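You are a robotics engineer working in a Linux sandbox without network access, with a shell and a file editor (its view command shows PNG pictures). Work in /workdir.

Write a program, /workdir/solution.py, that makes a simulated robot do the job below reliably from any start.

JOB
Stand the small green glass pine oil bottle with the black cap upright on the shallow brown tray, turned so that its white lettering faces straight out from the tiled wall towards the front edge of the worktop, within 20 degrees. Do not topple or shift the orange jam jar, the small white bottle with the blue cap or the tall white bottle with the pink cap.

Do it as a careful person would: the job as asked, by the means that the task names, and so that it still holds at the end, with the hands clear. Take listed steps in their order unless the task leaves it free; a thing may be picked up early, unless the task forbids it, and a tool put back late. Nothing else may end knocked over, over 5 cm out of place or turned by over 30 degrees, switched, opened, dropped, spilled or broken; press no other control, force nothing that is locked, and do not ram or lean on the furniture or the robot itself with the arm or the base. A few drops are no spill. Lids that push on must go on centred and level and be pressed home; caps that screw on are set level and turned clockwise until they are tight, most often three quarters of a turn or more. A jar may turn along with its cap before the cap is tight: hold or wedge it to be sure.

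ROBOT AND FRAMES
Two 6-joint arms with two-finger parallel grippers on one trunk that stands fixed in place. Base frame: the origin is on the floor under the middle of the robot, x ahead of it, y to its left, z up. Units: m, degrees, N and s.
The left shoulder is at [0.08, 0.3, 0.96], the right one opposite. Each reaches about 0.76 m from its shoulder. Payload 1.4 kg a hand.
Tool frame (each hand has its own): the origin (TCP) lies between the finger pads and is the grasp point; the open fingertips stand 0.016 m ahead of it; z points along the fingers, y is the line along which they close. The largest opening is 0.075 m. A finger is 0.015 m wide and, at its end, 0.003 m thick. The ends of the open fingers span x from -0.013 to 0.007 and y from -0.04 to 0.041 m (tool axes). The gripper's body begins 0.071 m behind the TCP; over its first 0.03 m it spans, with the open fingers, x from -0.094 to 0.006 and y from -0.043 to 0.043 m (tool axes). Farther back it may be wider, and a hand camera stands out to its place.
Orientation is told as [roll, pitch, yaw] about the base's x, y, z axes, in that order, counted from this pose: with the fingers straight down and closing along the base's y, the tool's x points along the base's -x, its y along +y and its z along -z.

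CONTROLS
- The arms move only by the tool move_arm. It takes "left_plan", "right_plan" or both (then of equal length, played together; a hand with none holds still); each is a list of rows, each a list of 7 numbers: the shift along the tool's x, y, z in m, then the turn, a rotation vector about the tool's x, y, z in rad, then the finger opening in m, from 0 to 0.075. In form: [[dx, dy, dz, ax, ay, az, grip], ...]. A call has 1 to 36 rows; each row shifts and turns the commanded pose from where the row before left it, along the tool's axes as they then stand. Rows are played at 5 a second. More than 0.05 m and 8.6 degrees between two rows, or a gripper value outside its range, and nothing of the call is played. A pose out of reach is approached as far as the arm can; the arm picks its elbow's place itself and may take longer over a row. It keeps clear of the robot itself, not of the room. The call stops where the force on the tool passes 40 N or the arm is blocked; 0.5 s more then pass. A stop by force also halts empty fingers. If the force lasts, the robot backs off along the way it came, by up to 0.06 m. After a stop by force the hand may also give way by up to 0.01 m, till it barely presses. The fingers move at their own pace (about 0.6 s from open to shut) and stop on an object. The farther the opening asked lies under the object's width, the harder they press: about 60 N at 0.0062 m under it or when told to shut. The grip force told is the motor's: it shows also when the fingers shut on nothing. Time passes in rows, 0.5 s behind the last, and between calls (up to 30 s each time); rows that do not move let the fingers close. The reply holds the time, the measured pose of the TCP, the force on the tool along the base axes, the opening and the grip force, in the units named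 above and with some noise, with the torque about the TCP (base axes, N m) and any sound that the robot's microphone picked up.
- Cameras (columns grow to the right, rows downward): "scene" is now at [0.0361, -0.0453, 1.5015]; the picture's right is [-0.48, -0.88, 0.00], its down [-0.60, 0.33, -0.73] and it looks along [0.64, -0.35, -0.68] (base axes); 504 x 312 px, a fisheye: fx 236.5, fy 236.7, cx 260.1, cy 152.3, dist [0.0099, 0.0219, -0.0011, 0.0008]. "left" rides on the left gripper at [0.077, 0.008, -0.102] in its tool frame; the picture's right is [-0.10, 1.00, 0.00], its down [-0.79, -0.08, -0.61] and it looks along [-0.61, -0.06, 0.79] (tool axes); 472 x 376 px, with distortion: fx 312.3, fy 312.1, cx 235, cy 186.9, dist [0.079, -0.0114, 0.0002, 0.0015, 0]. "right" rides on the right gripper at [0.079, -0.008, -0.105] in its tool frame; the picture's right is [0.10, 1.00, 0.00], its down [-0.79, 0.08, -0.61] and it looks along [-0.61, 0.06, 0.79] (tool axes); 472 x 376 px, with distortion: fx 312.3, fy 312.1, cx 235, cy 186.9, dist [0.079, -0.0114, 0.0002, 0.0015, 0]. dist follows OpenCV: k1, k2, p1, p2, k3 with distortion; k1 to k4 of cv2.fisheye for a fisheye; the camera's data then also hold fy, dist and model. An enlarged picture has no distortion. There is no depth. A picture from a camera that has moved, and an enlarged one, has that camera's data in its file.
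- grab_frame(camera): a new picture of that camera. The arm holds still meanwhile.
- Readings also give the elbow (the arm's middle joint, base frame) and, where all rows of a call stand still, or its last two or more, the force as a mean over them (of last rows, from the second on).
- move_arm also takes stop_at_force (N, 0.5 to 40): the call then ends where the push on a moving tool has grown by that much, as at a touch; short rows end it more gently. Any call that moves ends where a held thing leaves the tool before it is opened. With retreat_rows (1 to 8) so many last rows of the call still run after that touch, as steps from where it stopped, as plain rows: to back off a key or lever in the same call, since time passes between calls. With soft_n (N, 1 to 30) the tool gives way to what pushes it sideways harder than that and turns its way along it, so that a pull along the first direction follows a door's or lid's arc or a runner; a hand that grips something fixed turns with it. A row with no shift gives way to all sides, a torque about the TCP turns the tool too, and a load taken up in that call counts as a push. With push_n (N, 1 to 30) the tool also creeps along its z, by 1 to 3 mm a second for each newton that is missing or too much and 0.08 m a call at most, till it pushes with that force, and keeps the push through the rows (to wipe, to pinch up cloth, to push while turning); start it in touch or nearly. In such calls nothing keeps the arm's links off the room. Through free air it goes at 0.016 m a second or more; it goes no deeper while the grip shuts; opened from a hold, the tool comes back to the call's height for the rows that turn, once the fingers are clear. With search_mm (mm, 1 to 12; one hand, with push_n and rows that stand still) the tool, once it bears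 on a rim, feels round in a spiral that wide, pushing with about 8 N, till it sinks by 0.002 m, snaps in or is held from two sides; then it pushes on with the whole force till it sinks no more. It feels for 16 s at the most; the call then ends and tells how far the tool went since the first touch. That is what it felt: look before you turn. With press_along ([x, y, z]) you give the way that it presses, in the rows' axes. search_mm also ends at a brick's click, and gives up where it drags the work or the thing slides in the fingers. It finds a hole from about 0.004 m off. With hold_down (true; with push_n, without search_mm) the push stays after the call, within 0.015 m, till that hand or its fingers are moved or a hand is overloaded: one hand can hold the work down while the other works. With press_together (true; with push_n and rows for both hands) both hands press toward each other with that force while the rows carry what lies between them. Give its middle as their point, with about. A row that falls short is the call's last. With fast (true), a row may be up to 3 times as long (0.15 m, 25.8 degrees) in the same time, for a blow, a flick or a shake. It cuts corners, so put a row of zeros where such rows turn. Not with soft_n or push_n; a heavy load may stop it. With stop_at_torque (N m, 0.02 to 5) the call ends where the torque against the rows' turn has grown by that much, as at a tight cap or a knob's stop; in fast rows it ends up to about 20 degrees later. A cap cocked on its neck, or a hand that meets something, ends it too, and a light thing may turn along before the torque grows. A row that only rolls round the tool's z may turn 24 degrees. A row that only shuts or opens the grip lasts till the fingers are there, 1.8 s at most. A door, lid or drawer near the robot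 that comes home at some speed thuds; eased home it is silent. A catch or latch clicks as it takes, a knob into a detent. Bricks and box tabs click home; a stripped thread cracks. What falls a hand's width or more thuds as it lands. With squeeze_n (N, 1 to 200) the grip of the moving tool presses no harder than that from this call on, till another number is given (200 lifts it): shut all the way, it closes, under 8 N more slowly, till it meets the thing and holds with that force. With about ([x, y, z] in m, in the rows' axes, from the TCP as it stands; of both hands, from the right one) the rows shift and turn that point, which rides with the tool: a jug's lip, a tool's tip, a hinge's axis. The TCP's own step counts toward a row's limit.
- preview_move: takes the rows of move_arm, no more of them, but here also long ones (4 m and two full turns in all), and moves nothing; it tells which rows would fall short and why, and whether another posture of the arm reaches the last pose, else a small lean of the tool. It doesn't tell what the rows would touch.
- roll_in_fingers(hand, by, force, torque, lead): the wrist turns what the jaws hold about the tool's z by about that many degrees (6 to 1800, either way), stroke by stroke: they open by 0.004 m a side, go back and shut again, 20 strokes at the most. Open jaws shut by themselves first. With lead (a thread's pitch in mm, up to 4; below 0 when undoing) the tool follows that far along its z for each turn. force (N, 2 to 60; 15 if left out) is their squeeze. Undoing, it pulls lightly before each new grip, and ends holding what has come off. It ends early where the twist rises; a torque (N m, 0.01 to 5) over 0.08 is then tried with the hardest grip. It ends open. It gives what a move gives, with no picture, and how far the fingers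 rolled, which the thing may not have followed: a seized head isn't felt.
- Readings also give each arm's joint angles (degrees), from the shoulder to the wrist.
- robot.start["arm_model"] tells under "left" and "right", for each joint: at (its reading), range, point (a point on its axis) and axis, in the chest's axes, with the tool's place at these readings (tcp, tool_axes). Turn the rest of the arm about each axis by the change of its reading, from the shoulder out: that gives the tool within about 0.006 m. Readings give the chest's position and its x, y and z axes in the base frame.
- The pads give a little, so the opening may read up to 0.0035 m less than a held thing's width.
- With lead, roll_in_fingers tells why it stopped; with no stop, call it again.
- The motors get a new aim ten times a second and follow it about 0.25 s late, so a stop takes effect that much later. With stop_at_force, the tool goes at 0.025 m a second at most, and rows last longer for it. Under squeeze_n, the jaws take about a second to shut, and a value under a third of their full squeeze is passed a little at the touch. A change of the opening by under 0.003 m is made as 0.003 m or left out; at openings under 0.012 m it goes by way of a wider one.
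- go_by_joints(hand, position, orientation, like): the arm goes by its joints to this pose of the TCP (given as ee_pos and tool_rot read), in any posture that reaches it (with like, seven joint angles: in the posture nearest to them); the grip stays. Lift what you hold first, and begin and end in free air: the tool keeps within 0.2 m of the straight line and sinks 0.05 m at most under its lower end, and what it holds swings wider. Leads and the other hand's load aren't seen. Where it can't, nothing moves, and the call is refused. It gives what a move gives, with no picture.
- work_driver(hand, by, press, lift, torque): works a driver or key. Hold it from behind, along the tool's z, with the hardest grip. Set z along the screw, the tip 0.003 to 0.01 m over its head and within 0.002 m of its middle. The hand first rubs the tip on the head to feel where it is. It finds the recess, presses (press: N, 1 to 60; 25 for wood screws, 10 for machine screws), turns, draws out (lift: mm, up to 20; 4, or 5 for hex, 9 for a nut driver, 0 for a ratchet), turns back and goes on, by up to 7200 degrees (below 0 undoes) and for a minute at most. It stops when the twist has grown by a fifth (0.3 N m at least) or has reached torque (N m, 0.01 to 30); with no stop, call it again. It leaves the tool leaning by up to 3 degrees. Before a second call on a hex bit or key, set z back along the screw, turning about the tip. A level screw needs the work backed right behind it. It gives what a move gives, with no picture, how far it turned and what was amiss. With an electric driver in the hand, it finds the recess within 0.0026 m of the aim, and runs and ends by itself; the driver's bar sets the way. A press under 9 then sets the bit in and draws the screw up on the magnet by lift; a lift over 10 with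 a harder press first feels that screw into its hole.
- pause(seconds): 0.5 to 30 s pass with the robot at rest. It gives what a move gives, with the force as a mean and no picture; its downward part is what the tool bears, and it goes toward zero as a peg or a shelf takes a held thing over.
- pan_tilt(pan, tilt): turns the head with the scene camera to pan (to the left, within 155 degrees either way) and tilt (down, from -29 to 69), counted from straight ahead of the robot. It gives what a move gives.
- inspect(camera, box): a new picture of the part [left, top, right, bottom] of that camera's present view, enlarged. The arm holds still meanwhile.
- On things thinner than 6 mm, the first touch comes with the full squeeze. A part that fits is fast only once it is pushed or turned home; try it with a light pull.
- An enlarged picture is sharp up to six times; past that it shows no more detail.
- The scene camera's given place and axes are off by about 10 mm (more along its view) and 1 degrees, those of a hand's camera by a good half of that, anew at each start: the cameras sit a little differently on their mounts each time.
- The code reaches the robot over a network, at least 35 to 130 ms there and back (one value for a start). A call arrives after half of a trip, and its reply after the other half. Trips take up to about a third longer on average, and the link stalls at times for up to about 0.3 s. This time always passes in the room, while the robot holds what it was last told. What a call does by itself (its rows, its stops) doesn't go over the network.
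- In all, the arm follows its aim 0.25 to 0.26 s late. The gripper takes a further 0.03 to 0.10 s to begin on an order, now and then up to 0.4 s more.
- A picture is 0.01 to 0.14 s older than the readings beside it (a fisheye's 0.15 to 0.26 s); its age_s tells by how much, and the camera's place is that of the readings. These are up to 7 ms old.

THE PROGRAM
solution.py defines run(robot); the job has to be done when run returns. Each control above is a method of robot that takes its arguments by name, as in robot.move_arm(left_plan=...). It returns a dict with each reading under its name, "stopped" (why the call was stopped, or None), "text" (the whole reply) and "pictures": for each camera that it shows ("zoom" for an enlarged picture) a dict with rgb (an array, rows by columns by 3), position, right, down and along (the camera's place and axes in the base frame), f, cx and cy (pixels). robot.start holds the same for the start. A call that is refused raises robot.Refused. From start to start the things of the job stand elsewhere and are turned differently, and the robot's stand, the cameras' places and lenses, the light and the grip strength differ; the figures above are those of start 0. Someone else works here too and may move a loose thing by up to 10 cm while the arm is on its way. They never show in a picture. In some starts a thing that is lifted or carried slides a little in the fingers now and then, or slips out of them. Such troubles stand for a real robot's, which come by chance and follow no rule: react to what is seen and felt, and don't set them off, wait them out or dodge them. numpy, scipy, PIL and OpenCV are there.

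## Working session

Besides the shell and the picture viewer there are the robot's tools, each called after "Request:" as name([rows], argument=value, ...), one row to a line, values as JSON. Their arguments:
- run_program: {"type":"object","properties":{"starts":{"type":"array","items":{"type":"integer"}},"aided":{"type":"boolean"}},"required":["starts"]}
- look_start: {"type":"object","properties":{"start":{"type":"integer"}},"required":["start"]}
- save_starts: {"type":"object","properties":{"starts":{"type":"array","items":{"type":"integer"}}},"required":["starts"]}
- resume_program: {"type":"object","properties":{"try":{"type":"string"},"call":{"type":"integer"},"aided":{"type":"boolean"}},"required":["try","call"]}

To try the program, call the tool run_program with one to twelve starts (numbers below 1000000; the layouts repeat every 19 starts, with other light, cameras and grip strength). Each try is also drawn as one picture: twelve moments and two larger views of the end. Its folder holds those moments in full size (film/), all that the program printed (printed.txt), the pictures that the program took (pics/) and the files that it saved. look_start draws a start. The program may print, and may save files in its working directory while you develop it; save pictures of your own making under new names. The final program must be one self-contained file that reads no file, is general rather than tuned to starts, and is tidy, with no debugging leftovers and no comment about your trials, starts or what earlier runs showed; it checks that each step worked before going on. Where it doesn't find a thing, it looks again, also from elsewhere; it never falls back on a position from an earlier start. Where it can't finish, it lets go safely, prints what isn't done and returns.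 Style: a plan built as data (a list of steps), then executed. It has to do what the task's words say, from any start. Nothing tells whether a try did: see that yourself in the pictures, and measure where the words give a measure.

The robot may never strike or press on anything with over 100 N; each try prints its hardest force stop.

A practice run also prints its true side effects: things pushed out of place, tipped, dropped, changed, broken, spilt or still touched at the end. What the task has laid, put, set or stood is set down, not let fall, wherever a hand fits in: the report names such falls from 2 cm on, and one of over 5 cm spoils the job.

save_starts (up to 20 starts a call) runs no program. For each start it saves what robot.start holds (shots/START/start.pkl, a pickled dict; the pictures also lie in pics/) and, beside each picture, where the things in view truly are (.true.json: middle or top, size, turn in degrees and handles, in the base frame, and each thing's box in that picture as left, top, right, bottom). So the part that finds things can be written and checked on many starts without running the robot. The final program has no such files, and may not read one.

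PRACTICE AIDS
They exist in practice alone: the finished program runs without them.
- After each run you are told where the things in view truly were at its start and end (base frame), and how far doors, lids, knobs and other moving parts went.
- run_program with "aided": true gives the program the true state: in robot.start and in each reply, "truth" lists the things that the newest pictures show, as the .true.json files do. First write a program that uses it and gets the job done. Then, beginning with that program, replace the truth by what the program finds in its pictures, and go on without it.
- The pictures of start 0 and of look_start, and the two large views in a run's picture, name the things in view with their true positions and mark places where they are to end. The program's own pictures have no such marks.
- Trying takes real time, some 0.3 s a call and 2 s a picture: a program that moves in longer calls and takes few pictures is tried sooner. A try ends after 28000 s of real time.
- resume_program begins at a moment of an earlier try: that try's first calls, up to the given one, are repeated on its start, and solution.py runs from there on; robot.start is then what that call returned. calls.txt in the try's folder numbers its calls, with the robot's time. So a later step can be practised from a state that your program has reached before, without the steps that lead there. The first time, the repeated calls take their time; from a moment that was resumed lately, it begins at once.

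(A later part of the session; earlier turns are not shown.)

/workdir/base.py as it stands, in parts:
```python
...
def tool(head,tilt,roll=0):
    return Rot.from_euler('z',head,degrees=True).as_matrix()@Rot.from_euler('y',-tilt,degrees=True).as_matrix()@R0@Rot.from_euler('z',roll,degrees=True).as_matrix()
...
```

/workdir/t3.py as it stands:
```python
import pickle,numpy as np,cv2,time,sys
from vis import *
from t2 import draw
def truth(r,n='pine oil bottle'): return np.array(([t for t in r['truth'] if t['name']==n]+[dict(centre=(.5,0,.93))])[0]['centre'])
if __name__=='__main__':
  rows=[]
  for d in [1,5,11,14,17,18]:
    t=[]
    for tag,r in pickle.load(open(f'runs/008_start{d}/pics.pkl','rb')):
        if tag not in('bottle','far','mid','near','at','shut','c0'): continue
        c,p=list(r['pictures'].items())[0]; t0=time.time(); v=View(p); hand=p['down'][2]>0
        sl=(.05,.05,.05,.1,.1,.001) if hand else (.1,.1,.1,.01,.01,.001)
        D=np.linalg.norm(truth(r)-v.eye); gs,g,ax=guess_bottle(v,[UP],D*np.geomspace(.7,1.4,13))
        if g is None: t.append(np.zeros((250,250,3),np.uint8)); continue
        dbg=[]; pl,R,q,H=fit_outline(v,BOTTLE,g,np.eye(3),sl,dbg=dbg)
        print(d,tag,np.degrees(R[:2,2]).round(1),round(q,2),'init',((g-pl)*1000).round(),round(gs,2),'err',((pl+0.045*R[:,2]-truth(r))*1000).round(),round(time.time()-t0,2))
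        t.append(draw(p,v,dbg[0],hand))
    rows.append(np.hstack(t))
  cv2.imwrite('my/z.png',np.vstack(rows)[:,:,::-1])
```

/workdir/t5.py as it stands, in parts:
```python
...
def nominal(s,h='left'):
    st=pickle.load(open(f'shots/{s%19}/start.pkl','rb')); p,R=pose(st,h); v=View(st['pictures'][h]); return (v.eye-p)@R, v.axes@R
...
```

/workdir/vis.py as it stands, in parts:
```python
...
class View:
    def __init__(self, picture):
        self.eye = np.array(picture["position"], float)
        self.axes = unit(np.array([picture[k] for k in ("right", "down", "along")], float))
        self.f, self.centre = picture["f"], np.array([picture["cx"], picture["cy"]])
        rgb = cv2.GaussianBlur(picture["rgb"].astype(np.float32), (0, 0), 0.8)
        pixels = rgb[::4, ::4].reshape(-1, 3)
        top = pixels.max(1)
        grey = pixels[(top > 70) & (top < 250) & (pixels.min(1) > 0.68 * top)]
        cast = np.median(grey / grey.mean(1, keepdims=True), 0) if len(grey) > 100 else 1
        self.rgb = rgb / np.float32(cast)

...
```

```bash
mkdir -p /workdir/src && cd /workdir && python - <<'E'
import pickle
st=pickle.load(open('shots/11/start.pkl','rb'))
for c in ('scene','left'): print({k:v for k,v in st['pictures'][c].items() if k!='rgb'})
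E
cat > src/a_geometry.py <<'E'
"""Stand the pine oil bottle upright on the tray with its lettering facing out from the wall.

The head camera finds the tray, the bottle and their neighbours. The hand camera then ties the
arm's readings to what the head saw, steers the grasp and watches the bottle while it is carried.
Poses are 4 x 4 matrices in the base frame; a bottle's origin is its foot, z its axis and x points
through the middle of its lettering.
"""
from typing import NamedTuple

import cv2
import numpy as np
from numpy.linalg import inv, norm
from scipy.spatial.transform import Rotation

UP = np.array([0.0, 0.0, 1.0])
DEGREE = np.pi / 180


class Trouble(Exception):
    """A step has not worked; the job starts over from a safe state."""


# ---------------------------------------------------------------- geometry

def unit(vector):
    return vector / norm(vector, axis=-1, keepdims=True)


def ramp(value, low, high):
    return np.clip((value - low) / (high - low), 0, 1)


def wrap(angle):
    return (angle + np.pi) % (2 * np.pi) - np.pi


def grid(*axes):
    return np.stack(np.meshgrid(*axes, indexing="ij"), -1).reshape(-1, len(axes))


def spin(vector):
    vector = np.asarray(vector, float)
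    return Rotation.from_rotvec(vector.reshape(-1, 3)).as_matrix().reshape(vector.shape + (3,))


def unspin(turn):
    return Rotation.from_matrix(turn.reshape(-1, 3, 3)).as_rotvec().reshape(turn.shape[:-1])


def yawed(angle):
    return spin(np.multiply.outer(angle, UP))


def bearing(vector):
    return np.arctan2(vector[..., 1], vector[..., 0])


def frame(place=(0, 0, 0), turn=np.eye(3)):
    pose = np.zeros(np.broadcast_shapes(np.shape(place)[:-1], turn.shape[:-2]) + (4, 4))
    pose[..., :3, :3], pose[..., :3, 3], pose[..., 3, 3] = turn, place, 1
    return pose


def place_of(pose):
    return pose[..., :3, 3]


def turn_of(pose):
    return pose[..., :3, :3]


def apply(pose, points):
    return points @ np.swapaxes(turn_of(pose), -1, -2) + place_of(pose)[..., None, :]


def difference(goal, pose):
    """Shift and rotation vector, in base axes, that take pose to goal."""
    return np.concatenate([place_of(goal) - place_of(pose), unspin(turn_of(goal) @ np.swapaxes(turn_of(pose), -1, -2))], -1)


def moved(pose, change):
    return frame(place_of(pose) + change[..., :3], spin(change[..., 3:]) @ turn_of(pose))


def pointing(heading, tilt):
    """Tool axes for fingers that lean from straight down towards a heading and close level."""
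    return yawed(heading) @ spin([0, -tilt, 0]) @ np.diag([-1.0, 1.0, -1.0])


def drawn_back(tool, back, up):
    """The tool pose moved level against its heading, and up."""
    return frame(place_of(tool) - back * unit(tool[..., :3, 2] * [1, 1, 0]) + up * UP, turn_of(tool))


def rings(*profile, core=(0, 0)):
    """Points on a solid given by (height, radius) pairs, round a rectangle with these half sides."""
    angles = (np.arange(48) + 0.5) * np.pi / 24
    ring = np.c_[np.cos(angles), np.sin(angles)]
    return np.vstack([np.c_[radius * ring + np.sign(ring) * core, np.full(48, height)] for height, radius in profile])


E
cat > src/b_things.py <<'E'
# ---------------------------------------------------------------- what the things look like

def greenness(rgb):
    r, g, b = np.moveaxis(rgb, -1, 0)
    return ramp(np.minimum(g - 0.75 * r - 0.25 * b, g - b) / (g + 10), 0.04, 0.2)


def darkness(rgb):
    return ramp(rgb.max(-1), 140, 70)


def glassiness(rgb):
    return np.maximum(greenness(rgb), 0.7 * darkness(rgb))


def brownness(rgb):
    r, g, b = np.moveaxis(rgb, -1, 0) + 3
    return ramp((r - b) / r, 0.12, 0.3) * ramp((r - g) / r, 0.08, 0.18) * ramp((r - b) / r, 0.8, 0.68)


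def tinted(rgb, hue, width, saturation):
    hsv = cv2.cvtColor(rgb / np.float32(255), cv2.COLOR_RGB2HSV)
    off = abs((hsv[..., 0] - hue + 180) % 360 - 180)
    return ramp(off, 1.6 * width, width) * ramp(hsv[..., 1], 0.65 * saturation, saturation)


class Neighbour(NamedTuple):
    marks: tuple     # coloured discs: hue, its width, least saturation, height, radius
    bulk: tuple      # upright cylinders that hold it: radius, height
    care: float      # how much it matters not to touch it


RADIUS = 0.0185
BOTTLE = (  # convex parts: points, colour, number of outline points
    (rings((0.0, 0.0165), (0.002, RADIUS), (0.059, RADIUS), (0.062, 0.0172), (0.0695, 0.009)), glassiness, 90),
    (rings((0.069, 0.0105), (0.075, 0.0105)), darkness, 0),
    (rings((0.0745, 0.0104), (0.0915, 0.0104), (0.093, 0.0089)), darkness, 36))
WORDS = (  # the lettering: lower and upper height, left and right end in degrees
    (0.0528, 0.0577, -51, 51),
    (0.0362, 0.0436, -50, 7), (0.0362, 0.0436, 14, 50),
    (0.0207, 0.0263, -25, -3), (0.0207, 0.0263, 3, 25))
TRAY = ((rings((0.0005, 0.012), (0.009, 0.016), (0.013, 0.016), (0.014, 0.015), core=(0.072, 0.0368)), brownness, 160),)
TRAY_OUTSIDE, TRAY_INSIDE = np.array([0.088, 0.053]), np.array([0.079, 0.044])
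TRAY_FLOOR, TRAY_RIM = 0.004, 0.014
NEIGHBOURS = {
    "jam jar": Neighbour(((44, 6, 0.45, 0.098, 0.030), (30, 6, 0.5, 0.045, 0.030)), ((0.037, 0.106),), 40),
    "blue-capped bottle": Neighbour(((218, 15, 0.4, 0.095, 0.012), (218, 15, 0.4, 0.048, 0.015)), ((0.023, 0.105),), 40),
    "pink-capped bottle": Neighbour(((337, 16, 0.22, 0.172, 0.016),), ((0.036, 0.19),), 40),
    "pile of sponges": Neighbour(((98, 9, 0.3, 0.091, 0.025),), ((0.064, 0.06), (0.043, 0.095)), 4),
}


E
cat > src/c_vision.py <<'E'
# ---------------------------------------------------------------- finding things in a picture

LEGIBLE = 0.5
TRIALS = np.vstack([np.zeros(6), np.random.default_rng(0).standard_normal((12000, 6))])


class Fit(NamedTuple):
    pose: np.ndarray
    quality: float           # share of the outline that lies on edges
    certainty: np.ndarray    # inverse covariance of the pose's shift and turn
    lettering: float = 0.0   # how well the words match


def camera_pose(picture):
    axes = np.transpose([picture["right"], picture["down"], picture["along"]])
    return frame(picture["position"], spin(unspin(axes)))


class View:
    """An undistorted picture, freed of its colour cast, with the pose that it was taken from."""

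    def __init__(self, picture, pose):
        self.eye, self.axes = place_of(pose), turn_of(pose)
        self.f, self.centre = picture["f"], np.array([picture["cx"], picture["cy"]])
        rgb = cv2.GaussianBlur(picture["rgb"].astype(np.float32), (0, 0), 0.8)
        pixels = rgb[::4, ::4].reshape(-1, 3)
        top = pixels.max(1)
        grey = pixels[(top > 70) & (top < 250) & (pixels.min(1) > 0.68 * top)]
        self.rgb = rgb / np.float32(np.median(grey / grey.mean(1, keepdims=True), 0) if len(grey) > 100 else 1)

    def project(self, points):
        local = (points - self.eye) @ self.axes
        return self.centre + self.f * local[..., :2] / np.maximum(local[..., 2:], 1e-3)

    def ray(self, pixels):
        flat = (pixels - self.centre) / self.f
        return unit(np.concatenate([flat, np.ones_like(flat[..., :1])], -1) @ self.axes.T)

    def on_level(self, point, level):
        """Where the line of sight through a point meets a level."""
        sight = point - self.eye
        return self.eye + sight * (level - self.eye[2]) / sight[2]

    def shows(self, pixels):
        return ((pixels > 2) & (pixels < np.array(self.rgb.shape[1::-1]) - 3)).all(-1)

    def sample(self, image, pixels):
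        return cv2.remap(image, pixels.astype(np.float32), None, cv2.INTER_LINEAR, borderMode=cv2.BORDER_REPLICATE)

    def plan(self, image, cells, level):
        """A one-channel image of this view, laid out on a square of level cells."""
        pixels = self.project(np.dstack([cells, np.full(cells.shape[:2], level)]))
        return self.sample(image, pixels) * self.shows(pixels)


def square(size, pitch):
    steps = pitch * np.arange(-round(size / pitch), round(size / pitch) + 1)
    return grid(steps, steps).reshape(len(steps), len(steps), 2)


def patch_match(plan, distance, border):
    """Mean of a plan inside a shape (distance below zero) less its mean in a border round it."""
    inner, ring = distance < 0, (distance > 0.3 * border) & (distance < border)
    return cv2.filter2D(plan, -1, inner / inner.sum() - ring / ring.sum(), borderType=cv2.BORDER_CONSTANT)


def guess_tray(view, levels):
    """The pose of the brown patch that best fits the tray on one of these levels."""
    brown, best = brownness(view.rgb), (-1, None)
    for level in levels:
        cells = view.on_level(view.eye + view.axes[:, 2], level)[:2] + square(0.5, 0.005)
        plan = view.plan(brown, cells, level + TRAY_RIM)
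        for turn in yawed(np.arange(0, 180, 10) * DEGREE):
            match = patch_match(plan, (abs(square(0.12, 0.005) @ turn[:2, :2]) - TRAY_OUTSIDE).max(2), 0.02)
            if match.max() > best[0]:
                best = match.max(), frame([*cells.reshape(-1, 2)[match.argmax()], level], turn)
    return best[1]


def find_neighbour(view, neighbour, around):
    """Where a neighbour stands on the level of a point near it, or None."""
    cells, match = around[:2] + square(0.45, 0.003), 0
    for *colour, height, radius in neighbour.marks:
        plan = view.plan(tinted(view.rgb, *colour), cells, around[2] + height)
        match = match + patch_match(plan, norm(square(0.045, 0.003), axis=2) - radius, 0.012) / len(neighbour.marks)
    best = match > 0.95 * match.max()
    near = norm(cells - cells.reshape(-1, 2)[match.argmax()], axis=2) < 0.02
    return cells[best & near].mean(0) if match.max() > 0.4 else None


def wall_normal(view):
    """Bearing that points out of the wall, from the level edges that run across the robot's front."""
    grey = view.rgb.mean(2)
    dx, dy = cv2.Scharr(grey, -1, 1, 0), cv2.Scharr(grey, -1, 0, 1)
    across = [cv2.GaussianBlur(x, (0, 0), 4) for x in (dx * dx - dy * dy, 2 * dx * dy, dx * dx + dy * dy)]
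    straight = np.hypot(across[0], across[1]) > 0.85 * across[2] + 500
    angle, pixels = np.arctan2(across[1], across[0])[straight] / 2, np.argwhere(straight)[:, ::-1]
    planes = np.cross(view.ray(pixels), view.ray(pixels + np.c_[-np.sin(angle), np.cos(angle)]))
    normals = np.arctan(planes[:, 1] / planes[:, 0])
    tried = np.arange(-40, 40, 0.5) * DEGREE
    return np.pi + tried[np.exp(-((normals - tried[:, None]) / (2 * DEGREE)) ** 2).sum(1).argmax()]


def guess_bottles(view, near, scales, turns=(np.eye(3),)):
    """Rough poses of green bodies with a dark cap, at about the distance of a point, the likeliest first."""
    green = greenness(view.rgb)
    deep = green * ramp(view.rgb[..., 1] - 1.15 * view.rgb[..., 0], -10, 10)
    layers = cv2.GaussianBlur(np.dstack([green, deep, darkness(view.rgb) * (1 - green)]), (0, 0), 1.5)
    spots = np.argwhere(cv2.blur(deep, (5, 5)) > 0.5)[:, ::-1]
    if not len(spots):
        return
    rays = view.ray(spots[::len(spots) // 1000 + 1])
    body = np.linspace(-0.026, 0.026, 5)
    probes = ((grid(body, (-0.015, -0.006, 0.006, 0.015)), 1, 0.625), (grid(body, (-0.022, 0.022)), 0, -0.5),
              (grid((0.032,), (-0.011, 0.011)), 0, 0.125), (grid((0.048, 0.056), (-0.006, 0.006)), 2, 0.25))
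    scores, poses = [], []
    for turn in turns:
        axis = turn[:, 2]
        side = unit(np.cross(rays, axis))
        for scale in scales:
            middles, score = view.eye + scale * norm(near - view.eye) * rays, 0
            for marks, layer, weight in probes:
                pixels = view.project(middles[:, None] + marks[:, :1] * axis + marks[:, 1:] * side[:, None])
                score = score + weight * (view.sample(layers, pixels)[..., layer] * view.shows(pixels)).mean(1)
            scores.append(score)
            poses.append(frame(middles - 0.03 * axis, turn))
    scores, poses = np.array(scores), np.array(poses)
    while scores.max() > 0.4:
        best = np.unravel_index(scores.argmax(), scores.shape)
        yield poses[best]
        scores[:, norm(rays - rays[best[1]], axis=1) * norm(near - view.eye) < 0.05] = 0


def outline(view, parts, pose):
    """For each part: points on its outline that no other part covers, their normals in the picture, its colour."""
    solids = [apply(pose, points) for points, _, _ in parts]
    shadows = [view.project(points).astype(np.float32) for points in solids]
    hulls = [cv2.convexHull(pixels, returnPoints=False).ravel() for pixels in shadows]
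    for k, (_, colour, count) in enumerate(parts):
        if not count:
            continue
        hull = np.r_[hulls[k], hulls[k][0]]
        sides = np.diff(shadows[k][hull], axis=0)
        length = np.r_[0, np.cumsum(norm(sides, axis=1))]
        at = (np.arange(count) + 0.5) * length[-1] / count
        rim = np.transpose([np.interp(at, length, values) for values in solids[k][hull].T])
        normals = unit(sides[np.searchsorted(length, at) - 1, ::-1] * [1, -1])
        others = [shadows[j][hulls[j]] for j in range(len(parts)) if j != k]
        free = [all(cv2.pointPolygonTest(other, tuple(pixel), False) < 0 for other in others)
                for pixel in view.project(rim) + 2 * normals]
        if any(free):
            yield rim[free], normals[free], colour


def edge_table(view, pixels, normals, colour, reach):
    """For each step along each normal: how well an edge with the colour inside it fits there, and its exact offset."""
    steps = np.arange(-reach, reach + 1)
    lines = pixels[:, None] + np.arange(-reach - 7, reach + 8)[:, None] * normals[:, None]
    rgb = np.mean([view.sample(view.rgb, lines + aside * normals[:, None, ::-1] * [1, -1]) for aside in (-1.5, 0, 1.5)], 0)

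    def shifted(values, by):
        return values[:, 7 + by:7 + by + len(steps)]

    tint = colour(rgb)
    inside, outside = (np.mean([shifted(tint, by) for by in span], 0) for span in (range(-7, -1), range(2, 8)))
    before, slope, after = (norm(shifted(rgb, by + 1) - shifted(rgb, by - 1), axis=2) for by in (-1, 0, 1))
    contrast = slope / (slope + 6 + 0.15 * shifted(rgb, 0).mean(2))
    mirrored = ramp(normals @ unit(view.axes[2, :2]), -0.3, -0.7)[:, None]   # the steel mirrors things below them
    score = (slope >= np.maximum(before, after)) * contrast * inside * (1 - 0.6 * np.maximum(outside, mirrored))
    fine = np.clip(0.5 * (after - before) / np.maximum(2 * slope - before - after, 1e-3), -0.5, 0.5)
    return np.minimum(2 * score, 1) * view.shows(pixels)[:, None], steps + fine


def fit_outline(view, parts, start, slack, reaches=(32, 24, 16, 10, 6, 4, 4)):
    """Move a pose till its outline lies on edges. slack: how far it may shift and turn, in its own axes."""
    own = np.kron(np.eye(2), turn_of(start))
    stiffness, change = own / np.square(slack) @ own.T, np.zeros(6)
    for reach in reaches:
        pose = moved(start, change)
        found = [(rim, normals, *edge_table(view, view.project(rim), normals, colour, reach))
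                 for rim, normals, colour in outline(view, parts, pose)]
        rim, normals, score, offsets = (np.concatenate(column) for column in zip(*found))
        pull = 1e5 * ((view.project(rim + 1e-5 * np.eye(3)[:, None]) - view.project(rim)) * normals).sum(2).T
        jacobian = np.c_[pull, np.cross(rim - place_of(pose), pull)]
        each, steps, blur = np.arange(len(rim)), np.arange(-reach, reach + 1), max(reach / 8, 1.2)

        votes = (score[:, None] * np.exp(-0.5 * ((steps[:, None] - steps) / blur) ** 2)).max(2)
        trials = TRIALS @ np.linalg.cholesky(inv(jacobian.T @ jacobian / len(rim) / (reach / 4) ** 2 + stiffness)).T
        hits = np.clip(np.rint(trials @ jacobian.T), -reach, reach).astype(int) + reach
        strain = 0.5 * ((change + trials) @ stiffness * (change + trials)).sum(1)
        step = trials[(votes[each, hits].sum(1) - strain).argmax()]

        for _ in range(4):
            nearness = score * np.exp(-0.5 * ((offsets - (jacobian @ step)[:, None]) / blur) ** 2)
            weighted = jacobian.T * nearness.max(1) / (2 * blur) ** 2
            certainty = weighted @ jacobian
            step = inv(certainty + stiffness) @ (weighted @ offsets[each, nearness.argmax(1)] - stiffness @ change)
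        change = change + step
    return Fit(moved(start, change), nearness.max(1).mean(), certainty)


def read_lettering(view, pose, reach):
    """Match the words all round the bottle and up to reach along it. Gives the score and the pose that they imply."""
    pitch, lowest, rows = 0.0005, 0.016, 90
    slides, angles = round(reach / pitch), np.arange(-180, 180, 2) * DEGREE
    normals = np.c_[np.cos(angles), np.sin(angles)] @ pose[:3, :2].T
    heights = lowest + pitch * np.arange(-slides, rows + slides)
    points = place_of(pose) + RADIUS * normals + heights[:, None, None] * pose[:3, 2]
    pixels = view.project(points)
    facing = np.float32(ramp((normals * unit(view.eye - points)).sum(2), 0.3, 0.6) * view.shows(pixels))
    shade = np.log(view.sample(view.rgb, pixels) @ np.float32([0.5, 0.2, 0.3]) + 12)
    ink = cv2.GaussianBlur(np.minimum(cv2.morphologyEx(shade, cv2.MORPH_TOPHAT, np.ones((21, 1))), 0.5), (0, 0), 1.5)
    words = np.zeros((rows, 71), np.float32)
    for low, high, left, right in WORDS:
        words[round((low - lowest) / pitch):round((high - lowest) / pitch), round(35 + left / 2):round(36 + right / 2)] = 1
    words, blank = cv2.GaussianBlur(words, (0, 0), 1), np.ones_like(words)

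    def total(image, mask):
        return cv2.matchTemplate(np.pad(image * facing, ((0, 0), (35, 35)), "wrap"), mask, cv2.TM_CCORR)

    area, all_ink, all_words = total(1, blank) + 1, total(ink, blank), total(1, words)
    scatter = (total(ink ** 2, blank) - all_ink ** 2 / area + 4) * (total(1, words ** 2) - all_words ** 2 / area + 60)
    score = (total(ink, words) - all_ink * all_words / area) / np.sqrt(scatter)
    row, column = np.unravel_index(score.argmax(), score.shape)
    return score.max(), pose @ frame((row - slides) * pitch * UP, yawed(angles[column]))


def fit_bottle(view, starts, shift, lean):
    """The best fit of outline and lettering from these rough poses, or None if none looks like the bottle."""
    fits = []
    for start in starts:
        fit = fit_outline(view, BOTTLE, start, (shift, shift, shift, lean, lean, 1e-3))
        score, pose = read_lettering(view, fit.pose, 0.025)
        if score > LEGIBLE:
            fit = fit_outline(view, BOTTLE, pose, (shift, shift, 5e-4, lean, lean, 1e-3), (16, 10, 6, 4, 4))
            score, pose = read_lettering(view, fit.pose, 0.002)
        if score > LEGIBLE:
            fit = fit._replace(pose=frame(place_of(fit.pose), turn_of(pose)), lettering=score)
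        if fit.quality + fit.lettering / 4 > 0.48:
            fits.append(fit)
    return max(fits, key=lambda fit: fit.quality + fit.lettering / 4, default=None)


def locate_camera(view, tips):
    """Where a hand camera truly is, judged by the two dark fingertips at known points, or None if they don't show."""
    sights = []
    for left, top in np.rint(view.project(tips) - 40).astype(int):
        patch = view.rgb[top:top + 80, left:left + 80].mean(2)
        dark, light = np.percentile(patch, [5, 70])
        labels = cv2.connectedComponents(np.uint8(patch < 0.45 * dark + 0.55 * light))[1]
        finger = np.argwhere(labels == np.bincount(labels[-1], minlength=2)[1:].argmax() + 1)[:, ::-1]
        if light < 1.7 * dark or not 200 < len(finger) < 2600 or finger[:, 1].min() < 3:
            return None
        end = finger[finger[:, 1] <= finger[:, 1].min() + 3]
        ray = view.ray(np.array([left + end[:, 0].mean(), top + end[:, 1].min() - 0.5]))
        sights.append(np.eye(3) - np.outer(ray, ray))
    eye = inv(sum(sights)) @ sum(sight @ tip for sight, tip in zip(sights, tips))
    return eye if norm(sights[0] @ (eye - tips[0])) < 0.0015 and norm(eye - view.eye) < 0.022 else None


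E
cat src/a_geometry.py src/b_things.py src/c_vision.py > v2.py
cat > t9.py <<'E'
import pickle,time,itertools
from v2 import *
from t3 import truth
def V(r): p=r['pictures']['zoom']; return View(p,camera_pose(p))
for d in ['008_start%d'%k for k in (1,5,11,14,17,18)]:
    P=dict(pickle.load(open(f'runs/{d}/pics.pkl','rb'))); v=V(P['all']); t0=time.time()
    g=guess_tray(v,np.arange(0.7,1.15,0.04)); t1=time.time(); T=fit_outline(V(P['tray']),TRAY,g,(.05,.05,.05,.01,.01,.2))
    sh=place_of(T.pose)-[.52,-.04,.914]
    gs=list(guess_bottles(v,place_of(T.pose),np.geomspace(.8,1.5,6)))
    vb=V(P['bottle']); B=fit_bottle(vb,itertools.islice(guess_bottles(vb,place_of(gs[0]),np.geomspace(.85,1.15,5)),1),.1,.01)
    print(d,place_of(g).round(3),round(t1-t0,2),round(T.quality,2),'wall',np.degrees([wall_normal(v),wall_normal(V(P['wide'])),bearing(T.pose[:3,0])]).round(1),len(gs),[v.on_level(place_of(x),.914)[:2].round(2) for x in gs],round(B.quality,2),round(B.lettering,2),np.degrees(bearing(B.pose[:3,0])).round())
    for tag in ('all','wide'):
      o=[]
      for n,tn in zip(NEIGHBOURS,('preserve jar','ink remover bottle','silk wash bottle','scouring sponge')):
        f=find_neighbour(V(P[tag]),NEIGHBOURS[n],place_of(T.pose)); o.append(None if f is None else ((f-sh[:2]-truth(P['all'],tn)[:2])*1000).round())
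      print('   ',tag,*o)
    o=[]
    for tag in ('bottle2','far','mid','near','at','shut','up','c0','c1','c2','c3'):
        v=V(P[tag]); b=truth(P[tag])-.045*UP
        if tag in('bottle2','far'): st=list(itertools.islice(guess_bottles(v,b,np.geomspace(.85,1.15,5)),1))
        elif tag[0] in 'uc': st=[frame(v.eye,v.axes)@rel] if tag!='up' else [camera_pose(P[tag]['pictures']['zoom'])@inv(camera_pose(P['shut2']['pictures']['zoom']))@last]
        else: st=[last]
        f=fit_bottle(v,st,.02,.08)
        if f: 
            last=f.pose; 
            if tag=='up': 
                import t5; nom=t5.nominal(int(d[9:])); 
            rel=inv(frame(v.eye,v.axes))@last
        o.append(f and f'{tag} {f.quality:.2f} {f.lettering:.2f} {((place_of(f.pose)-b)*1000).round().astype(int)}')
        if tag=='up': break
    print('   ',*o,sep='|')
E
python t9.py
```

```text
{'position': array([ 0.0544, -0.0218,  1.5217]), 'right': array([-0.2115, -0.9774,  0.    ]), 'down': array([-0.5084,  0.11  , -0.8541]), 'along': array([ 0.8347, -0.1807, -0.5202]), 'f': 236.5, 'cx': 260.1, 'cy': 152.3, 'fy': 236.7, 'dist': array([ 0.0099,  0.0219, -0.0011,  0.0008]), 'model': 'fisheye', 'age_s': 0.211}
{'position': array([0.2269, 0.309 , 1.1412]), 'right': array([0.0967, 0.9953, 0.0047]), 'down': array([ 0.7813, -0.0789,  0.6191]), 'along': array([ 0.6167, -0.0562, -0.7853]), 'f': 312.3, 'cx': 235.0, 'cy': 186.9, 'fy': 312.1, 'dist': array([ 0.079 , -0.0114,  0.0002,  0.0015,  0.    ]), 'model': 'radial', 'age_s': 0.048}
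008_start1 [ 0.5   -0.032  0.9  ] 0.37 0.73 wall [181.5 181.5  91.1] 1 [array([0.65, 0.16])] 0.59 0.86 -128.0
    all [1. 4.] [-10.   3.] [20. -5.] [-19.  -5.]
    wide [2. 3.] [-11.   3.] None [-21.  -7.]
   |None|far 0.69 0.78 [ 2 -8 -4]|mid 0.67 0.79 [ 6 -1 -1]|near 0.65 0.68 [6 2 0]|at 0.52 0.65 [5 4 2]|shut 0.39 0.70 [8 5 1]|None
008_start5 [ 0.518 -0.039  0.9  ] 0.4 0.73 wall [179.5 179.5  89.5] 2 [array([0.68, 0.15]), array([0.66, 0.26])] 0.59 0.86 -130.0
    all [-3. -0.] [-13.   2.] [ 9. -8.] [-10. -11.]
    wide [-4. -1.] [-13.   2.] None [-11. -13.]
   |None|far 0.71 0.80 [-7  0 18]|mid 0.69 0.76 [-2  2 15]|near 0.60 0.70 [-2  1 12]|at 0.55 0.76 [-2  0 10]|shut 0.44 0.79 [1 1 9]|up 0.40 0.80 [-4 -2 11]
008_start11 [ 0.519 -0.055  0.9  ] 0.35 0.75 wall [180.  180.   89.8] 2 [array([0.67, 0.13]), array([0.66, 0.25])] 0.6 0.86 -130.0
    all [ 6. -1.] [-11.   3.] [-14.   8.] [-15. -12.]
    wide [ 5. -1.] [-11.   2.] None [-16. -11.]
   |None|far 0.68 0.81 [ -1  14 -44]|mid 0.59 0.66 [ 18   5 -35]|near 0.67 0.56 [ 15   7 -27]|at 0.43 0.72 [  1  13 -40]|None|None
008_start14 [ 0.52  -0.039  0.9  ] 0.37 0.72 wall [179.5 179.5  89.3] 2 [array([0.68, 0.15]), array([0.67, 0.27])] 0.6 0.86 -130.0
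    all [ 0. -3.] [-13.   2.] [11. -7.] [ -9. -12.]
    wide [ 0. -3.] [-13.   2.] None [-11. -13.]
   |None|far 0.75 0.81 [  0 -10  28]|mid 0.75 0.82 [ 5 -2 24]|near 0.68 0.75 [ 6  1 22]|at 0.63 0.77 [ 9  2 21]|shut 0.46 0.72 [ 7  2 21]|up 0.42 0.81 [10 -2 23]
008_start17 [ 0.543 -0.04   0.9  ] 0.39 0.64 wall [180.  180.   89.7] 1 [array([0.7 , 0.15])] 0.6 0.87 -130.0
    all [ 1. -0.] [-12.   3.] [-19.   9.] [-10.  -7.]
    wide [-4. -1.] [-14.   3.] None [-17. -12.]
   |None|far 0.73 0.80 [ 9 -6  6]|mid 0.70 0.77 [11 -1  5]|near 0.66 0.69 [11  0  3]|at 0.56 0.77 [14  2  2]|shut 0.40 0.72 [13  1  3]|up 0.39 0.78 [11 -2  4]
008_start18 [ 0.506 -0.044  0.9  ] 0.37 0.75 wall [180.5 181.   90.4] 2 [array([0.65, 0.14]), array([0.64, 0.26])] 0.59 0.86 -130.0
    all [11.  2.] [-11.   3.] [18. -7.] [-15.  -8.]
    wide [8. 2.] [-11.   3.] None [-18. -11.]
   |None|far 0.66 0.80 [ 9 -9 11]|mid 0.64 0.77 [ 9 -6  9]|near 0.62 0.67 [11 -6  8]|at 0.52 0.72 [11 -7  7]|shut 0.40 0.70 [12 -6  8]|None
```

```bash
cd /workdir && ls && cat src/a_geometry.py src/b_things.py
```

```text
base.py
dist.py
kin.py
my
pics
runs
shots
show.py
solution.py
src
start0
t1.py
t2.py
t3.py
t4.py
t5.py
t6.py
t7.py
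t8.py
t9.py
tab.py
v2.py
vis.py
"""Stand the pine oil bottle upright on the tray with its lettering facing out from the wall.

The head camera finds the tray, the bottle and their neighbours. The hand camera then ties the
arm's readings to what the head saw, steers the grasp and watches the bottle while it is carried.
Poses are 4 x 4 matrices in the base frame; a bottle's origin is its foot, z its axis and x points
through the middle of its lettering.
"""
from typing import NamedTuple

import cv2
import numpy as np
from numpy.linalg import inv, norm
from scipy.spatial.transform import Rotation

UP = np.array([0.0, 0.0, 1.0])
DEGREE = np.pi / 180


class Trouble(Exception):
    """A step has not worked; the job starts over from a safe state."""


# ---------------------------------------------------------------- geometry

def unit(vector):
    return vector / norm(vector, axis=-1, keepdims=True)


def ramp(value, low, high):
    return np.clip((value - low) / (high - low), 0, 1)


def wrap(angle):
    return (angle + np.pi) % (2 * np.pi) - np.pi


def grid(*axes):
    return np.stack(np.meshgrid(*axes, indexing="ij"), -1).reshape(-1, len(axes))


def spin(vector):
    vector = np.asarray(vector, float)
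    return Rotation.from_rotvec(vector.reshape(-1, 3)).as_matrix().reshape(vector.shape + (3,))


def unspin(turn):
    return Rotation.from_matrix(turn.reshape(-1, 3, 3)).as_rotvec().reshape(turn.shape[:-1])


def yawed(angle):
    return spin(np.multiply.outer(angle, UP))


def bearing(vector):
    return np.arctan2(vector[..., 1], vector[..., 0])


def frame(place=(0, 0, 0), turn=np.eye(3)):
    pose = np.zeros(np.broadcast_shapes(np.shape(place)[:-1], turn.shape[:-2]) + (4, 4))
    pose[..., :3, :3], pose[..., :3, 3], pose[..., 3, 3] = turn, place, 1
    return pose


def place_of(pose):
    return pose[..., :3, 3]


def turn_of(pose):
    return pose[..., :3, :3]


def apply(pose, points):
    return points @ np.swapaxes(turn_of(pose), -1, -2) + place_of(pose)[..., None, :]


def difference(goal, pose):
    """Shift and rotation vector, in base axes, that take pose to goal."""
    return np.concatenate([place_of(goal) - place_of(pose), unspin(turn_of(goal) @ np.swapaxes(turn_of(pose), -1, -2))], -1)


def moved(pose, change):
    return frame(place_of(pose) + change[..., :3], spin(change[..., 3:]) @ turn_of(pose))


def pointing(heading, tilt):
    """Tool axes for fingers that lean from straight down towards a heading and close level."""
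    return yawed(heading) @ spin([0, -tilt, 0]) @ np.diag([-1.0, 1.0, -1.0])


def drawn_back(tool, back, up):
    """The tool pose moved level against its heading, and up."""
    return frame(place_of(tool) - back * unit(tool[..., :3, 2] * [1, 1, 0]) + up * UP, turn_of(tool))


def rings(*profile, core=(0, 0)):
    """Points on a solid given by (height, radius) pairs, round a rectangle with these half sides."""
    angles = (np.arange(48) + 0.5) * np.pi / 24
    ring = np.c_[np.cos(angles), np.sin(angles)]
    return np.vstack([np.c_[radius * ring + np.sign(ring) * core, np.full(48, height)] for height, radius in profile])


# ---------------------------------------------------------------- what the things look like

def greenness(rgb):
    r, g, b = np.moveaxis(rgb, -1, 0)
    return ramp(np.minimum(g - 0.75 * r - 0.25 * b, g - b) / (g + 10), 0.04, 0.2)


def darkness(rgb):
    return ramp(rgb.max(-1), 140, 70)


def glassiness(rgb):
    return np.maximum(greenness(rgb), 0.7 * darkness(rgb))


def brownness(rgb):
    r, g, b = np.moveaxis(rgb, -1, 0) + 3
    return ramp((r - b) / r, 0.12, 0.3) * ramp((r - g) / r, 0.08, 0.18) * ramp((r - b) / r, 0.8, 0.68)


def tinted(rgb, hue, width, saturation):
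    hsv = cv2.cvtColor(rgb / np.float32(255), cv2.COLOR_RGB2HSV)
    off = abs((hsv[..., 0] - hue + 180) % 360 - 180)
    return ramp(off, 1.6 * width, width) * ramp(hsv[..., 1], 0.65 * saturation, saturation)


class Neighbour(NamedTuple):
    marks: tuple     # coloured discs: hue, its width, least saturation, height, radius
    bulk: tuple      # upright cylinders that hold it: radius, height
    care: float      # how much it matters not to touch it


RADIUS = 0.0185
BOTTLE = (  # convex parts: points, colour, number of outline points
    (rings((0.0, 0.0165), (0.002, RADIUS), (0.059, RADIUS), (0.062, 0.0172), (0.0695, 0.009)), glassiness, 90),
    (rings((0.069, 0.0105), (0.075, 0.0105)), darkness, 0),
    (rings((0.0745, 0.0104), (0.0915, 0.0104), (0.093, 0.0089)), darkness, 36))
WORDS = (  # the lettering: lower and upper height, left and right end in degrees
    (0.0528, 0.0577, -51, 51),
    (0.0362, 0.0436, -50, 7), (0.0362, 0.0436, 14, 50),
    (0.0207, 0.0263, -25, -3), (0.0207, 0.0263, 3, 25))
TRAY = ((rings((0.0005, 0.012), (0.009, 0.016), (0.013, 0.016), (0.014, 0.015), core=(0.072, 0.0368)), brownness, 160),)
TRAY_OUTSIDE, TRAY_INSIDE = np.array([0.088, 0.053]), np.array([0.079, 0.044])
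TRAY_FLOOR, TRAY_RIM = 0.004, 0.014
NEIGHBOURS = {
    "jam jar": Neighbour(((44, 6, 0.45, 0.098, 0.030), (30, 6, 0.5, 0.045, 0.030)), ((0.037, 0.106),), 40),
    "blue-capped bottle": Neighbour(((218, 15, 0.4, 0.095, 0.012), (218, 15, 0.4, 0.048, 0.015)), ((0.023, 0.105),), 40),
    "pink-capped bottle": Neighbour(((337, 16, 0.22, 0.172, 0.016),), ((0.036, 0.19),), 40),
    "pile of sponges": Neighbour(((98, 9, 0.3, 0.091, 0.025),), ((0.064, 0.06), (0.043, 0.095)), 4),
}
```

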